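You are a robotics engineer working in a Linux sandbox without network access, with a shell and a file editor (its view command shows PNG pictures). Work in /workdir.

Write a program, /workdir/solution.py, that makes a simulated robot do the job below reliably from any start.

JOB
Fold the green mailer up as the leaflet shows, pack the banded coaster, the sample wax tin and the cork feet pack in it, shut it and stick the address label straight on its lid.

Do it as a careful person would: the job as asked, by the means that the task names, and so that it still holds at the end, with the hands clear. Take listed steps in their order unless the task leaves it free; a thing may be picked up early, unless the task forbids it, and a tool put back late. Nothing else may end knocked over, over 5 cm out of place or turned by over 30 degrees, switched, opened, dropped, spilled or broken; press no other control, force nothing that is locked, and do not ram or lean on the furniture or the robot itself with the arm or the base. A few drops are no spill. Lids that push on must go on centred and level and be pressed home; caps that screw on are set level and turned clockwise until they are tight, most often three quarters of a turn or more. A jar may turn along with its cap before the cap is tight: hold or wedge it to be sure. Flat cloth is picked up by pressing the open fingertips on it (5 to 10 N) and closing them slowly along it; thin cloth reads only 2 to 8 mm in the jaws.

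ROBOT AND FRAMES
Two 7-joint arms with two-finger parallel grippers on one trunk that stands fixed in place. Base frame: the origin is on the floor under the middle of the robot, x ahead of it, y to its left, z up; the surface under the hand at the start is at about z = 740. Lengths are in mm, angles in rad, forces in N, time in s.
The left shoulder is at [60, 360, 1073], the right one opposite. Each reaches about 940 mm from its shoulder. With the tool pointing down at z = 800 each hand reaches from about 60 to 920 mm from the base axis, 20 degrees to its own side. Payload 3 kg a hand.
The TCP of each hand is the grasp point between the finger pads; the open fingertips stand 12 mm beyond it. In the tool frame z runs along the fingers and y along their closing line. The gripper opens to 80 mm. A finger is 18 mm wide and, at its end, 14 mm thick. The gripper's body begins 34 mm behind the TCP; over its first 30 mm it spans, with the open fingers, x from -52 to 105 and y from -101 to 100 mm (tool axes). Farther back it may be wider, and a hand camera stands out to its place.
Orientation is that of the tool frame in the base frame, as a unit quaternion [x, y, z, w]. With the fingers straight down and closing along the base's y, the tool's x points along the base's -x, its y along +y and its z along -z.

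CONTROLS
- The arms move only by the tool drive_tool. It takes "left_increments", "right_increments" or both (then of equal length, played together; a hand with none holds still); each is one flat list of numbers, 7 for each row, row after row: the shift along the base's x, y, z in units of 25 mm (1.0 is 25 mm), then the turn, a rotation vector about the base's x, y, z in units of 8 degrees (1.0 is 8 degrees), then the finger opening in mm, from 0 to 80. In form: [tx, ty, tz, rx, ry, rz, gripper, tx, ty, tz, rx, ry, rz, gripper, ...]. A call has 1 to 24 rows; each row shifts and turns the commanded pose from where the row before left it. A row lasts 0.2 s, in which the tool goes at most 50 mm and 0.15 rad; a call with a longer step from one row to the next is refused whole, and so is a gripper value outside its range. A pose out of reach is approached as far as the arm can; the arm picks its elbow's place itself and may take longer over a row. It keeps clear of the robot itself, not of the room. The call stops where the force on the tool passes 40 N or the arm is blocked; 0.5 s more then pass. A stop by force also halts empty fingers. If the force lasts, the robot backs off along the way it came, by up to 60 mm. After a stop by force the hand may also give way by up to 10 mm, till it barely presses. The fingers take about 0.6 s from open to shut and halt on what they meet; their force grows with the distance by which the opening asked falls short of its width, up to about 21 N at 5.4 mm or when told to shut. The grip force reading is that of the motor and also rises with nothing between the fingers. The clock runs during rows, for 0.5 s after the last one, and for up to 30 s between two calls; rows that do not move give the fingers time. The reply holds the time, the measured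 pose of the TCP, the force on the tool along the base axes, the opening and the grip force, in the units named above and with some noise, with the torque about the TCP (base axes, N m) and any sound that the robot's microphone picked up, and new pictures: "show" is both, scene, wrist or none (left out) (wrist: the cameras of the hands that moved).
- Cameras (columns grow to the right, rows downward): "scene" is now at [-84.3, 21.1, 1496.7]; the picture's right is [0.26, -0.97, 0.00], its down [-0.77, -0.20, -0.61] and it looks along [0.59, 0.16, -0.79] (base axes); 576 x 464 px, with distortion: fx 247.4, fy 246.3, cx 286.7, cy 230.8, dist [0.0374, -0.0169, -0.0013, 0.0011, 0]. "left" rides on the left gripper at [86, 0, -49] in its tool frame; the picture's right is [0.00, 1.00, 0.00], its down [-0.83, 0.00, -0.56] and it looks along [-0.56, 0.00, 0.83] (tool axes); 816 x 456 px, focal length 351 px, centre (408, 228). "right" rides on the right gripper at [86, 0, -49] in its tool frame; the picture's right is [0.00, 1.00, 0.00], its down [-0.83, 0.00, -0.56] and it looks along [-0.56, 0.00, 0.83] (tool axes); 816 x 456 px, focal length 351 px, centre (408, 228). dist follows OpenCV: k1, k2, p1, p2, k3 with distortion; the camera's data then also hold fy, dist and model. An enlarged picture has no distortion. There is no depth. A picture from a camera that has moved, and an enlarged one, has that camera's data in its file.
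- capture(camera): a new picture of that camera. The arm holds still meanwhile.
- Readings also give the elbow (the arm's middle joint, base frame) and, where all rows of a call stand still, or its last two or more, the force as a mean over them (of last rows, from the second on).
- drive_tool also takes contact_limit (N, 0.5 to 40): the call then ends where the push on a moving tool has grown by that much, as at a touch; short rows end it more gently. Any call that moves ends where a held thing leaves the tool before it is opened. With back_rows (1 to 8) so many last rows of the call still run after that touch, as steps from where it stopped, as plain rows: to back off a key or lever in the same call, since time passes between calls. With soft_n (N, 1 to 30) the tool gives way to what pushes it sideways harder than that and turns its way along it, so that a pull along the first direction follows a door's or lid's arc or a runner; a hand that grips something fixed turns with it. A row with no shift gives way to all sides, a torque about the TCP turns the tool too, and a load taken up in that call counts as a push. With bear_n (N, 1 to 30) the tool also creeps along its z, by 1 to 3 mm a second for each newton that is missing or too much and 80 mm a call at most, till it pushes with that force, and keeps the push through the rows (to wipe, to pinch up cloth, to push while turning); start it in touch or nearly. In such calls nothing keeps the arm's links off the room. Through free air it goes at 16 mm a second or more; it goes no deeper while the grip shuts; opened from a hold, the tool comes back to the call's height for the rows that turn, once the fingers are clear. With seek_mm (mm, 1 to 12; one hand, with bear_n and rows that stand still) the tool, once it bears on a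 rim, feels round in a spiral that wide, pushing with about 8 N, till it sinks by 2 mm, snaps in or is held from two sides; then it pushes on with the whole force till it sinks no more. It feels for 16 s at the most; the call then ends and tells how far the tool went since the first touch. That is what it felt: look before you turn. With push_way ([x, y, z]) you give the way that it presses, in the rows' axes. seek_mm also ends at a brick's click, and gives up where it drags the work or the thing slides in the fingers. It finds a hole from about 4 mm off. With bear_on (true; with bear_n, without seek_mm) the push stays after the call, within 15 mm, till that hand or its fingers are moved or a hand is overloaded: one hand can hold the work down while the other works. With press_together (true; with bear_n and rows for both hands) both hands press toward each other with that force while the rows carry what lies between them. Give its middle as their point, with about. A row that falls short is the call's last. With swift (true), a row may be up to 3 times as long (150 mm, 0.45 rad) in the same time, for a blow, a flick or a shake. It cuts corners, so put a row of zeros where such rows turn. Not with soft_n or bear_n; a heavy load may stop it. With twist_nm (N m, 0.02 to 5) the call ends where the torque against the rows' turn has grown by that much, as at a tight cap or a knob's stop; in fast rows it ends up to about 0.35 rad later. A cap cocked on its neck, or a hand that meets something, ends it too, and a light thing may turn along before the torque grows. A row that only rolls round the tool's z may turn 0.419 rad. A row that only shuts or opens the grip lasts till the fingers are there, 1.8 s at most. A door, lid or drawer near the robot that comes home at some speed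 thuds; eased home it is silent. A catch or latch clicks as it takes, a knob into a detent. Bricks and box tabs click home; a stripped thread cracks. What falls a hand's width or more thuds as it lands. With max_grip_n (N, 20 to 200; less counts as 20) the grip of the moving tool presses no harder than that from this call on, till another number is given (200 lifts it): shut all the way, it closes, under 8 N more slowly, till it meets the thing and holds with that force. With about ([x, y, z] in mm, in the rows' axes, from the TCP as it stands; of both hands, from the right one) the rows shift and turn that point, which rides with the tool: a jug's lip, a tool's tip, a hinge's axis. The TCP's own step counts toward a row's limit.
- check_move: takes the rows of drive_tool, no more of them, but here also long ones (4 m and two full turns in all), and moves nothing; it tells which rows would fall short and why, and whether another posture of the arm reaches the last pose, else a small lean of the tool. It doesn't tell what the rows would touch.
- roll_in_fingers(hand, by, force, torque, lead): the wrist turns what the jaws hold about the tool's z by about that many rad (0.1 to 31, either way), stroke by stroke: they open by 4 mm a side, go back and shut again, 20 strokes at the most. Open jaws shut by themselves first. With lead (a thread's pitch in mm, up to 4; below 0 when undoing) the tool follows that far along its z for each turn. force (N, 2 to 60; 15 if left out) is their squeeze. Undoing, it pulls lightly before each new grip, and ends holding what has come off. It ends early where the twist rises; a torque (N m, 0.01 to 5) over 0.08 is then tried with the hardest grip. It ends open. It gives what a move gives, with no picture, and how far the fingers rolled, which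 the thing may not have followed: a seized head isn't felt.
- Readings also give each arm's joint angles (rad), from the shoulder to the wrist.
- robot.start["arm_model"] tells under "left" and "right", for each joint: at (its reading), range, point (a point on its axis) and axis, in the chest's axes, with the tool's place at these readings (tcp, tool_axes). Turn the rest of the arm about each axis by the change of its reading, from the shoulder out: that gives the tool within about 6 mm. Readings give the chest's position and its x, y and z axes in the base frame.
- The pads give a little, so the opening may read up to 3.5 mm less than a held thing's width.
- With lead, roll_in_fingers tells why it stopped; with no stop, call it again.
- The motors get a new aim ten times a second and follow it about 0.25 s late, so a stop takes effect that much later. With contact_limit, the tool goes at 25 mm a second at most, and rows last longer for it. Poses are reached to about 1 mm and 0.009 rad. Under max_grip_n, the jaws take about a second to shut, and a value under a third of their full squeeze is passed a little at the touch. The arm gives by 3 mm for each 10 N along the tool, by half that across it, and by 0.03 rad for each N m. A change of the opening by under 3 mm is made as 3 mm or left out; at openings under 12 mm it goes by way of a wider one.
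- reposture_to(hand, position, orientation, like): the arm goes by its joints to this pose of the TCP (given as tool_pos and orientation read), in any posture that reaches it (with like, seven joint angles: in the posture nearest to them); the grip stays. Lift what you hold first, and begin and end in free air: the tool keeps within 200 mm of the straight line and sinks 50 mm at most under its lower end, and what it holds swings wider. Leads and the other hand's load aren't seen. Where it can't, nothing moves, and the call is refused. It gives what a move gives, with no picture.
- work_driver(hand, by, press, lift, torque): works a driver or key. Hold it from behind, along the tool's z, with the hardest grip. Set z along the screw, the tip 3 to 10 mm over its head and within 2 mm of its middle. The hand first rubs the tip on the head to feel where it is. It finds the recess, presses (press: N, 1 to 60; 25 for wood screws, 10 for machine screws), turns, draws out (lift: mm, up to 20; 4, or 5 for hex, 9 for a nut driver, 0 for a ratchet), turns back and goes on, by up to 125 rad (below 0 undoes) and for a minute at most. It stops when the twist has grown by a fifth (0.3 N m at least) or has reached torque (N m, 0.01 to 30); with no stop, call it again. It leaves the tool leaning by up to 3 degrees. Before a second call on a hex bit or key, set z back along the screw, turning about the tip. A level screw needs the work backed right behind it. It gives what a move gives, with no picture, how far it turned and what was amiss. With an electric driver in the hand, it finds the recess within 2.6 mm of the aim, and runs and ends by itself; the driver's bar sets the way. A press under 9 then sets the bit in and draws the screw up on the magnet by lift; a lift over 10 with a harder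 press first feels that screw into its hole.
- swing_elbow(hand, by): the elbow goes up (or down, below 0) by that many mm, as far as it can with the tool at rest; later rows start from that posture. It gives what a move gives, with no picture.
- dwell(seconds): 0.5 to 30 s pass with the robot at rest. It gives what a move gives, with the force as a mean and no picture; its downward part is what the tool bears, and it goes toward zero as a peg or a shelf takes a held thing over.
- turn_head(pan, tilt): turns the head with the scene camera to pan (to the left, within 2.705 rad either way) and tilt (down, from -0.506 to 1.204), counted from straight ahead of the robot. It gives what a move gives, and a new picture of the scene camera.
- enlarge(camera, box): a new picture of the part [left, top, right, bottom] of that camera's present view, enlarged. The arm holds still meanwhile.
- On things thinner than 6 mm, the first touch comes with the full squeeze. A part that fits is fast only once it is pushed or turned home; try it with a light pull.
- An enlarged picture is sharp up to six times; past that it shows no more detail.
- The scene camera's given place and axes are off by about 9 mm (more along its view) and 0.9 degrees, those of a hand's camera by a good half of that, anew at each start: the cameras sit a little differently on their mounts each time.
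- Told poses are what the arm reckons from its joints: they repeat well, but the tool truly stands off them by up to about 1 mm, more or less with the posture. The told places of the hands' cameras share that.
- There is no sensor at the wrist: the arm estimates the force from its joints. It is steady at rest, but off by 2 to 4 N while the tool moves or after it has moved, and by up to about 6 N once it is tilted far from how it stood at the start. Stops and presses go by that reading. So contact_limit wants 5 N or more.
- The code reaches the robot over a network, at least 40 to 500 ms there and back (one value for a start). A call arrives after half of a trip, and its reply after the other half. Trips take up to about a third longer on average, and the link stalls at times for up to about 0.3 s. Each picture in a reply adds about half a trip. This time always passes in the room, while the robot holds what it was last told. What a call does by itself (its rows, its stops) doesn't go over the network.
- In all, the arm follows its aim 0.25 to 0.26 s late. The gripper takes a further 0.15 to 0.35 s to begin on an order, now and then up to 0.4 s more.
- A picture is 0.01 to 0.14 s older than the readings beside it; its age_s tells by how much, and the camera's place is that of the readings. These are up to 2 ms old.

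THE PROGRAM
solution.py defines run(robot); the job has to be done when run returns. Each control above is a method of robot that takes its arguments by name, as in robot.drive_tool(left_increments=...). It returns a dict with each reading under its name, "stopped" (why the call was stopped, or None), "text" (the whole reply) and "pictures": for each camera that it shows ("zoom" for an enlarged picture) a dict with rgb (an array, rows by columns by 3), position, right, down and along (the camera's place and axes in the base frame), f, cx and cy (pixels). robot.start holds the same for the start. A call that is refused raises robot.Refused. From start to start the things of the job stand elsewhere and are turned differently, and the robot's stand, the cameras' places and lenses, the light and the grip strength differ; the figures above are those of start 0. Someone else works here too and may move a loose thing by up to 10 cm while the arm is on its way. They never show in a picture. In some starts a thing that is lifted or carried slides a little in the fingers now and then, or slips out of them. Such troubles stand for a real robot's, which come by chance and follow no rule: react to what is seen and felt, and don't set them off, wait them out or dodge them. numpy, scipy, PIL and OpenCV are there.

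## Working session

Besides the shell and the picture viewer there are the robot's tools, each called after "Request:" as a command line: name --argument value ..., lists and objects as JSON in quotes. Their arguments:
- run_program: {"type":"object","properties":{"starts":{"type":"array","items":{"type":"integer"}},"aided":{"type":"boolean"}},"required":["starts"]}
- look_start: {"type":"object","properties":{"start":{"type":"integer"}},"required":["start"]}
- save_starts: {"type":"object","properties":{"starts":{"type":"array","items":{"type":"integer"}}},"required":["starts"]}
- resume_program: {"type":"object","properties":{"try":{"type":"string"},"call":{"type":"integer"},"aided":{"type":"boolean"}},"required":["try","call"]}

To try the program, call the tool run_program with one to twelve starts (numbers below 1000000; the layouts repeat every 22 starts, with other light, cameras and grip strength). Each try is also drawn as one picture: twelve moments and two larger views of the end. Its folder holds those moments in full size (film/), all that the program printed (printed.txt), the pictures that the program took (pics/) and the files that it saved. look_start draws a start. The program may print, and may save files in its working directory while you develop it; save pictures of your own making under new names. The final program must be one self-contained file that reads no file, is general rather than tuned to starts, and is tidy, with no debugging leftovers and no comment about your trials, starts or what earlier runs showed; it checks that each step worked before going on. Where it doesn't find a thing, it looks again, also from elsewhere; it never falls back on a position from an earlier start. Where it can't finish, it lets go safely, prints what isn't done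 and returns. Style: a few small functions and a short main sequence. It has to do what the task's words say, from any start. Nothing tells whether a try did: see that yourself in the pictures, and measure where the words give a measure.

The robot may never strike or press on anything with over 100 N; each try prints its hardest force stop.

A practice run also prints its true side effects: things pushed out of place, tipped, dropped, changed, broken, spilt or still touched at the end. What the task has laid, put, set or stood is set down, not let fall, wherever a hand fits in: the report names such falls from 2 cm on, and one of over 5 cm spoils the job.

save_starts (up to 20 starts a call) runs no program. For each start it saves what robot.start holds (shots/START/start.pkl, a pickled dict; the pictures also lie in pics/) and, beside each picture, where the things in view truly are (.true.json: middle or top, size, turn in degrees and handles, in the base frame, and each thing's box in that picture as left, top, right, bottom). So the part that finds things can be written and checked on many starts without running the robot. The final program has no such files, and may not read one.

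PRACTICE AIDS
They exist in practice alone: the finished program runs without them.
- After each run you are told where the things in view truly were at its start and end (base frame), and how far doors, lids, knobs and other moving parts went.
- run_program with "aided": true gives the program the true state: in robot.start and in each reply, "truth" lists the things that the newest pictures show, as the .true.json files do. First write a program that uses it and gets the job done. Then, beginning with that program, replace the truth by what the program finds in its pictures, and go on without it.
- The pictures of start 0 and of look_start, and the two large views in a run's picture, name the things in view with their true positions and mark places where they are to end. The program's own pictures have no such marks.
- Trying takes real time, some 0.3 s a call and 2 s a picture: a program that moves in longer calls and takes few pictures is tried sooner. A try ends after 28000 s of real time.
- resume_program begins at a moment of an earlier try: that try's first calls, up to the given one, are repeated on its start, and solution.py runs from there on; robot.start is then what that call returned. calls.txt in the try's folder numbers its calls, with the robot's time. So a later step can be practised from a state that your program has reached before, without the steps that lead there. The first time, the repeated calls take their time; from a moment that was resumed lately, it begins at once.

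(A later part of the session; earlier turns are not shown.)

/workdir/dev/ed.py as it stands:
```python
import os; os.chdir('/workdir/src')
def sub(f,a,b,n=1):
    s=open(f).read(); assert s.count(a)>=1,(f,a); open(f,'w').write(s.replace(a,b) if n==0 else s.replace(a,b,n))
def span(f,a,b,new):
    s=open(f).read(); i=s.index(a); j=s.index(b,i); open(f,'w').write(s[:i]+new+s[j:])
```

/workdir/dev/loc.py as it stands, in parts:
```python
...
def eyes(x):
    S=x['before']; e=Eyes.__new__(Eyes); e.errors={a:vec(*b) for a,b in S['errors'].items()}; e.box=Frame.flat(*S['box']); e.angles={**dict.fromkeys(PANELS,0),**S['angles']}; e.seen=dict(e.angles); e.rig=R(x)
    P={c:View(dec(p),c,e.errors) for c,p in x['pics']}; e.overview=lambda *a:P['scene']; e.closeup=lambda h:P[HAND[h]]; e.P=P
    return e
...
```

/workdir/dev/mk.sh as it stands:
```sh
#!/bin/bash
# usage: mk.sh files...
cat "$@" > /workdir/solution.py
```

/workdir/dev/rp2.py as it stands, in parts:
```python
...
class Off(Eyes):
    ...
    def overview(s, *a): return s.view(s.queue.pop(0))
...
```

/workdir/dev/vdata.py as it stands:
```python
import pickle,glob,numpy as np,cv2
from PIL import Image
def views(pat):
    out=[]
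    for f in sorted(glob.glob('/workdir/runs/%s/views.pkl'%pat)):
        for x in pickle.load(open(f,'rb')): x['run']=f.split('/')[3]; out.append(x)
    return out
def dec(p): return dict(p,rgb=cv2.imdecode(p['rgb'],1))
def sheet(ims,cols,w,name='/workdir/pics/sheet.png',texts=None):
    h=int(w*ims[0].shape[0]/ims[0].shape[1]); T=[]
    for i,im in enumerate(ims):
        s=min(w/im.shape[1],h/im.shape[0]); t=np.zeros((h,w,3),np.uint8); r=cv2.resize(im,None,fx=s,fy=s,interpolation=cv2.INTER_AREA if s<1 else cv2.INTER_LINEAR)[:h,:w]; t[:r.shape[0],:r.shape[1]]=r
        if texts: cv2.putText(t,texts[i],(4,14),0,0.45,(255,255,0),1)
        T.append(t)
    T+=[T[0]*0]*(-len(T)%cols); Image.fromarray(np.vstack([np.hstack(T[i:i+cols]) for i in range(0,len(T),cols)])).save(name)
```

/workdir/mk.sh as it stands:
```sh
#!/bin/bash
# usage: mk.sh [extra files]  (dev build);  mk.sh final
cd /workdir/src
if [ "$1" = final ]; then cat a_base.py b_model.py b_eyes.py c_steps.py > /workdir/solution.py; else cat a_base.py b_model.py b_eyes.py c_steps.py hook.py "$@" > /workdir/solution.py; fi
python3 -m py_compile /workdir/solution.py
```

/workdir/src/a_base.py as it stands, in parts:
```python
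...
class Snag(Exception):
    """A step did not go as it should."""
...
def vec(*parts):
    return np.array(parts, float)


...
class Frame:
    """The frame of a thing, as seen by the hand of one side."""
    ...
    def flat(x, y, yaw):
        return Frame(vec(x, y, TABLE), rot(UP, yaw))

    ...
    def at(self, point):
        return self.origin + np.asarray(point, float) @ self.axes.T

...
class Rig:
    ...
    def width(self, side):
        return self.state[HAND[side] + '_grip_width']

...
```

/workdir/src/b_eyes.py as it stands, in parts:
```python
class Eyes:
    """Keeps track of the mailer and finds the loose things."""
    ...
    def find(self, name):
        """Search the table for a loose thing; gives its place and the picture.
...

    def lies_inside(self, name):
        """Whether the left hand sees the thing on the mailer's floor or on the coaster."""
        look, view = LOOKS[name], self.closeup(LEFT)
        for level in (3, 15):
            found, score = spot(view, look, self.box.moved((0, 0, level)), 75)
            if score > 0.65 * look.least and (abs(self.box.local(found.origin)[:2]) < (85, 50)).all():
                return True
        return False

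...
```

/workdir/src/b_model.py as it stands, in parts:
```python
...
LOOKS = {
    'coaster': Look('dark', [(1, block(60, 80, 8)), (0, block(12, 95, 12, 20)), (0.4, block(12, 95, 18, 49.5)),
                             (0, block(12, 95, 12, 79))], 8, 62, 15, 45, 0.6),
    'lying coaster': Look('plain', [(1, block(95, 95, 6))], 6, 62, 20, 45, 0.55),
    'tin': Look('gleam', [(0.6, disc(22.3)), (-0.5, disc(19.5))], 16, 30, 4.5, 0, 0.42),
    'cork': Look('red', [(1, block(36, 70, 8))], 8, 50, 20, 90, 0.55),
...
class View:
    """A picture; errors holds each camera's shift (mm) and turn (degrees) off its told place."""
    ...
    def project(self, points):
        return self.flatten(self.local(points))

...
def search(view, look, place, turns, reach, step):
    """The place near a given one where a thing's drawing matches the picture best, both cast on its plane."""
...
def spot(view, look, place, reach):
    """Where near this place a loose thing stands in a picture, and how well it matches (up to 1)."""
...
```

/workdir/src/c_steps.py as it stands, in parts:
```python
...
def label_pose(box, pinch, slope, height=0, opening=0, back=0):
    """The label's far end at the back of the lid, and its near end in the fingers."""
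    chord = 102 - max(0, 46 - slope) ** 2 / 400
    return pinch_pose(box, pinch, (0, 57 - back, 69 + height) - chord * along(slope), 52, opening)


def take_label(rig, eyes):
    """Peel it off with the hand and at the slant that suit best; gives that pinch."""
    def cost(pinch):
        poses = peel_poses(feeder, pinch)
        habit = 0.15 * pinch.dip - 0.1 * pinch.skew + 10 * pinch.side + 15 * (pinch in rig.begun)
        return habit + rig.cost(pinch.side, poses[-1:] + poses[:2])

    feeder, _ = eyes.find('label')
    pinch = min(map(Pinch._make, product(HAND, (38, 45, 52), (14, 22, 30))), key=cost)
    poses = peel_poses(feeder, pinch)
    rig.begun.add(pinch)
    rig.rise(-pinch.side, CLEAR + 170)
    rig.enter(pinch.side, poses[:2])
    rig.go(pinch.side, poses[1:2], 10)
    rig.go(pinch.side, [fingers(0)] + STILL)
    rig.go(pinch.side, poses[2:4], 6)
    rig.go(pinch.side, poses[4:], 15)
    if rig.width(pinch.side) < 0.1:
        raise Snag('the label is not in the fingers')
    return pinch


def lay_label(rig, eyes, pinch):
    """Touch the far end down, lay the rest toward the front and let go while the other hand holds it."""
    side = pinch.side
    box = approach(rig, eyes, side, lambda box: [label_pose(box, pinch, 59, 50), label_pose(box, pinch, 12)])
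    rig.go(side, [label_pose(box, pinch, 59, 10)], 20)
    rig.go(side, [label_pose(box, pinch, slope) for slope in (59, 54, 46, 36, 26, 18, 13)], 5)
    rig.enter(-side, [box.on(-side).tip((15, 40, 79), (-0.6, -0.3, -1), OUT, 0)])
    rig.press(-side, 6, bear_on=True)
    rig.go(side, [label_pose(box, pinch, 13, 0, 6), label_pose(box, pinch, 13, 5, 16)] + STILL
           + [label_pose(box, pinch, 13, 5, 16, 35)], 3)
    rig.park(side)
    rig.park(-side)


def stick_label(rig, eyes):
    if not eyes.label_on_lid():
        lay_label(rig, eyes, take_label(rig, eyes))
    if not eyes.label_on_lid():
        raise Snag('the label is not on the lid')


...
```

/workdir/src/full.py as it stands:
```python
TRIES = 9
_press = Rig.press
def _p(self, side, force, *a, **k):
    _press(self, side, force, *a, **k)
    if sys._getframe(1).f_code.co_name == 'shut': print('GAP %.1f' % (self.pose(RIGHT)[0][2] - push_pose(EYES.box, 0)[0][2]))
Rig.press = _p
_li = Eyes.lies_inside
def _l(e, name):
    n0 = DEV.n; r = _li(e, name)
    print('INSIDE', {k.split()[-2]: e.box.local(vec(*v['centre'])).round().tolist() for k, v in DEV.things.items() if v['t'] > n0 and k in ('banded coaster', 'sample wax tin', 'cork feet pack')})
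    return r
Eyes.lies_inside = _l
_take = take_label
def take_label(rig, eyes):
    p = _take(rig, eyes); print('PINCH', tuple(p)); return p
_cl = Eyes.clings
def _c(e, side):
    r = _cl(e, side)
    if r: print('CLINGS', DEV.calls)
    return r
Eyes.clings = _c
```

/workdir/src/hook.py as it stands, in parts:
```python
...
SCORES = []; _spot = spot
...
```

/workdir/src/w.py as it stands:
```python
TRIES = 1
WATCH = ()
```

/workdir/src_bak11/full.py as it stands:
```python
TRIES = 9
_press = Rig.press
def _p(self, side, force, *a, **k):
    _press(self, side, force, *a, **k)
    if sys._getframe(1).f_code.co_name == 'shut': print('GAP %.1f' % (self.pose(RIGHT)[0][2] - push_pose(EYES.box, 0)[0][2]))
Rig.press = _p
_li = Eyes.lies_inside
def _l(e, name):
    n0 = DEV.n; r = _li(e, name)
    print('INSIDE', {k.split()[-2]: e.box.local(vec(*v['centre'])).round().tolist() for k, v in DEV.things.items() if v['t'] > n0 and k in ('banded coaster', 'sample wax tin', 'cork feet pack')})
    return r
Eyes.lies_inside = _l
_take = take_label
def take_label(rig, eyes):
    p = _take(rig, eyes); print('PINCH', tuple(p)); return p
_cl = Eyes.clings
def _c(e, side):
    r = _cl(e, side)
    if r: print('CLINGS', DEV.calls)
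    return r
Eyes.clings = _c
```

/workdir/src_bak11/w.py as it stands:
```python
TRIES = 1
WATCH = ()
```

```bash
cd /workdir; python3 - <<'E'
import sys; sys.path.insert(0,'dev')
from ed import sub
f='/workdir/src/c_steps.py'
sub(f,'''def take_label(rig, eyes):''','''def take_label(rig, feeder):''')
sub(f,'''    feeder, _ = eyes.find('label')
    pinch = min(''','''    pinch = min(''')
sub(f,'''    if rig.width(pinch.side) < 0.1:
        raise Snag('the label is not in the fingers')
    return pinch
''','''    return pinch
''')
sub(f,'''def lay_label(rig, eyes, pinch):''','''def lay_label(rig, eyes, feeder, pinch):''')
sub(f,'''label_pose(box, pinch, 12)])
''','''label_pose(box, pinch, 12)])
    if eyes.still_at('label', feeder):
        raise Snag('the label is still in the feeder')
''')
sub(f,'''        lay_label(rig, eyes, take_label(rig, eyes))
''','''        feeder, _ = eyes.find('label')
        lay_label(rig, eyes, feeder, take_label(rig, feeder))
''')
sub('/workdir/src/b_eyes.py','''    def lies_inside(self, name):''','''    def still_at(self, name, place):
        look = LOOKS[name]._replace(swing=0)
        return spot(self.overview(place.at((0, 0, look.height)), 380), look, place, 5)[1] > look.least

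    def lies_inside(self, name):''')
sub('/workdir/src/full.py','''def take_label(rig, eyes):
    p = _take(rig, eyes); print('PINCH', tuple(p)); return p
''','''def take_label(rig, feeder):
    p = _take(rig, feeder); print('PINCH', tuple(p)); return p
_sa = Eyes.still_at
def _s(e, *a):
    SCORES.clear(); r = _sa(e, *a); print('STILL', r, np.round(SCORES, 2).tolist()); return r
Eyes.still_at = _s
''')
E
cd dev; cat > rp5.py <<'E'
from rp2 import *
from vdata import views, dec
for d in sorted(glob.glob('/workdir/runs/166_*') + glob.glob('/workdir/runs/159_*')):
    V = views(d.split('/')[-1]); i = [k for k, x in enumerate(V) if x['fn'] == 'find' and x['args'][0] == 'label'][0]
    err = {k: vec(*v) for k, v in V[i]['before']['errors'].items()}
    line = [l for l in open(d + '/log.txt') if 'find label [' in l][0]; x, y, yaw = map(float, re.search(r'\[ *([\d.-]+) +([\d.-]+) *\] (\S+)', line).groups())
    place, look = Frame.flat(x, y, yaw), LOOKS['label']._replace(swing=0); out = []
    for v, k in ((V[i], -1), (V[i + 1], 0), (V[-1], 0)):
        c, p = v['pics'][k]; w = View(dec(p), c, err); px = w.project(place.at((0, 0, 75)))
        out.append('%.2f%s' % (spot(w, look, place, 5)[1], '' if (px > 20).all() and (px < vec(*w.level.shape[::-1]) - 20).all() else '(out)'))
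    print(d[-12:], out)
E
python3 rp5.py
```

```text
159_start286 ['0.91', '0.08(out)', '0.01(out)']
159_start287 ['0.89', '0.01(out)', '0.01(out)']
159_start288 ['0.91', '0.13(out)', '0.01(out)']
159_start289 ['0.87', '0.05(out)', '0.06(out)']
159_start290 ['0.86', '0.08(out)', '0.08(out)']
159_start291 ['0.91', '0.01(out)', '0.01(out)']
159_start292 ['0.86', '0.07(out)', '0.07(out)']
159_start293 ['0.90', '0.01(out)', '0.01(out)']
159_start294 ['0.94', '0.01(out)', '0.01(out)']
159_start295 ['0.86', '0.08(out)', '0.09(out)']
159_start296 ['0.92', '0.01(out)', '0.01(out)']
159_start297 ['0.90', '0.01(out)', '0.01(out)']
166_start310 ['0.91', '0.16(out)', '0.04(out)']
166_start311 ['0.85', '0.06(out)', '0.06(out)']
166_start312 ['0.86', '0.08(out)', '0.09']
166_start313 ['0.92', '0.01(out)', '0.01(out)']
166_start314 ['0.86', '0.07(out)', '0.07(out)']
166_start315 ['0.89', '0.01(out)', '0.01(out)']
166_start316 ['0.92', '0.01(out)', '0.01(out)']
166_start317 ['0.86', '0.09(out)', '0.09(out)']
166_start318 ['0.90', '0.01(out)', '0.01(out)']
166_start319 ['0.91', '0.01(out)', '0.01']
166_start320 ['0.86', '0.01(out)', '0.01(out)']
166_start321 ['0.89', '0.17', '0.05']
```

```bash
cd /workdir; grep -n "rig.width\|self.width" src/c_steps.py src/a_base.py | cut -c1-150; python3 - <<'E'
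import glob,re
for d in sorted(glob.glob('/workdir/runs/166_*')+glob.glob('/workdir/runs/159_*')+glob.glob('/workdir/runs/154_*')):
    L=[l.split('\t')[0] for l in open(d+'/log.txt')]
    W=[float(re.search(r'R \[[^]]*\] ([\d.]+)',l)[1]) for l in L if 'raise_back:6' in l and l[0]=='~']
    card=[float(m[1]) for l in L if l[0]=='~' and re.search('hold_front|fold_ears|fold_wing|overbend',l) for m in re.finditer(r'\] ([\d.]+)/([\d]+)',l) if 0.15<float(m[1])<9 and int(m[2])>15]
    sw=[re.search(r'R (\[[^]]*\] [\d.]+)',l)[1] for l in L if 'swing_lid:16' in l and l[0]=='~']
    big=[w for w in W if w>65]
    print(d[-12:],len(W),'rest',sorted(set(big))[:1],big[:2],'max',max(big or [0]),'card',(min(card),max(card)) if card else None,sw)
E
```

```text
src/c_steps.py:40:        if rig.width(box.side) > 70 + give:
src/c_steps.py:74:    rig.holding[side] = 1.2 < rig.width(side) < 8
src/c_steps.py:494:    if not 0.86 * grip.width - 3 < rig.width(LEFT) < grip.width + 3:
src/c_steps.py:505:    if rig.width(LEFT) < 6:
src/c_steps.py:668:    if rig.width(RIGHT) > swing[1][2] + 6 and rig.force(RIGHT) > 15:
src/c_steps.py:801:    if rig.source and rig.holding[LEFT] and rig.width(LEFT) > 6:
src/c_steps.py:808:            if rig.holding[side] and rig.width(side) < 6:
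src/c_steps.py:811:                rig.go(side, [fingers(min(80, rig.width(side) + 14))] + STILL)
src/a_base.py:210:        self.opening = {side: min(80.0, self.width(side)) for side in HAND}
154_start267 31 rest [70.0] [70.0, 70.0] max 71.7 card (2.4, 2.7) []
154_start271 27 rest [69.8] [69.9, 69.9] max 71.6 card (2.7, 2.9) []
154_start272 27 rest [69.8] [69.9, 69.9] max 71.9 card (2.2, 2.9) []
154_start276 26 rest [70.0] [70.0, 70.0] max 71.5 card (2.4, 2.9) []
154_start277 34 rest [70.0] [70.0, 70.0] max 71.7 card (2.4, 2.7) []
154_start278 35 rest [70.0] [70.0, 70.0] max 71.6 card (2.4, 2.4) []
154_start279 32 rest [69.4] [69.9, 69.9] max 71.6 card (2.4, 2.7) []
154_start280 28 rest [69.9] [69.9, 69.9] max 71.8 card (2.9, 2.9) []
154_start281 33 rest [70.0] [70.0, 70.0] max 71.5 card (2.2, 2.3) []
154_start283 36 rest [70.1] [70.1, 70.1] max 71.5 card (2.4, 2.6) []
154_start284 37 rest [69.9] [69.9, 69.9] max 71.5 card (2.3, 2.5) []
154_start285 29 rest [69.7] [69.9, 69.9] max 71.8 card (2.8, 2.8) []
159_start286 31 rest [70.0] [70.0, 70.0] max 71.6 card (2.4, 2.6) []
159_start287 35 rest [69.9] [69.9, 69.9] max 71.8 card (2.6, 2.6) []
159_start288 72 rest [69.3] [69.9, 69.9] max 71.8 card (2.5, 2.9) []
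159_start289 32 rest [70.0] [70.0, 70.0] max 71.5 card (2.2, 2.6) []
159_start290 41 rest [69.7] [70.0, 70.0] max 71.5 card (2.5, 2.7) []
159_start291 30 rest [69.7] [70.0, 70.0] max 72.0 card (2.5, 2.8) []
159_start292 37 rest [70.1] [70.1, 70.1] max 71.5 card (2.4, 2.6) []
159_start293 27 rest [69.7] [70.0, 70.0] max 71.5 card (2.6, 2.6) []
159_start294 30 rest [69.9] [69.9, 69.9] max 71.8 card (2.5, 2.8) []
159_start295 42 rest [69.6] [70.0, 70.0] max 71.5 card (2.5, 2.7) []
159_start296 37 rest [70.0] [70.0, 70.0] max 71.8 card (2.1, 2.4) []
159_start297 27 rest [70.0] [70.0, 70.0] max 71.5 card (2.2, 2.5) []
166_start310 30 rest [69.7] [69.9, 69.9] max 71.5 card (2.3, 2.8) ['[ 0 -1  5] 40.0']
166_start311 28 rest [69.9] [69.9, 69.9] max 72.2 card (2.7, 2.9) ['[ 3 -1  5] 40.3']
166_start312 33 rest [69.7] [70.0, 70.0] max 71.5 card (2.4, 2.6) ['[ 1 -3  6] 39.6']
166_start313 28 rest [69.9] [69.9, 69.9] max 71.6 card (2.5, 2.7) ['[-1 -1  5] 39.9']
166_start314 38 rest [69.9] [69.9, 69.9] max 71.6 card (2.3, 2.6) ['[ 2 -1  5] 40.0']
166_start315 66 rest [69.8] [70.1, 70.1] max 71.6 card (2.5, 2.8) ['[-2  1  5] 40.0']
166_start316 22 rest [69.9] [69.9, 69.9] max 71.8 card (2.3, 2.8) ['[ 1 -2  6] 39.8']
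166_start317 44 rest [69.4] [70.1, 70.1] max 71.7 card (2.2, 2.6) ['[1 1 7] 37.8']
166_start318 30 rest [70.0] [70.0, 70.0] max 71.5 card (2.4, 2.7) ['[-1 -3  3] 39.9']
166_start319 39 rest [69.8] [69.8, 69.8] max 71.6 card (2.5, 2.9) ['[ 3 -1  6] 40.0']
166_start320 29 rest [69.4] [69.8, 69.8] max 72.2 card (2.7, 2.7) ['[-2 -2  6] 40.2']
166_start321 31 rest [69.9] [69.9, 69.9] max 71.6 card (2.6, 2.7) ['[1 0 4] 39.6']
```

```bash
cd /workdir; cp -r src src_bak12; ./mk.sh w.py full.py
```

```text
(no output)
```

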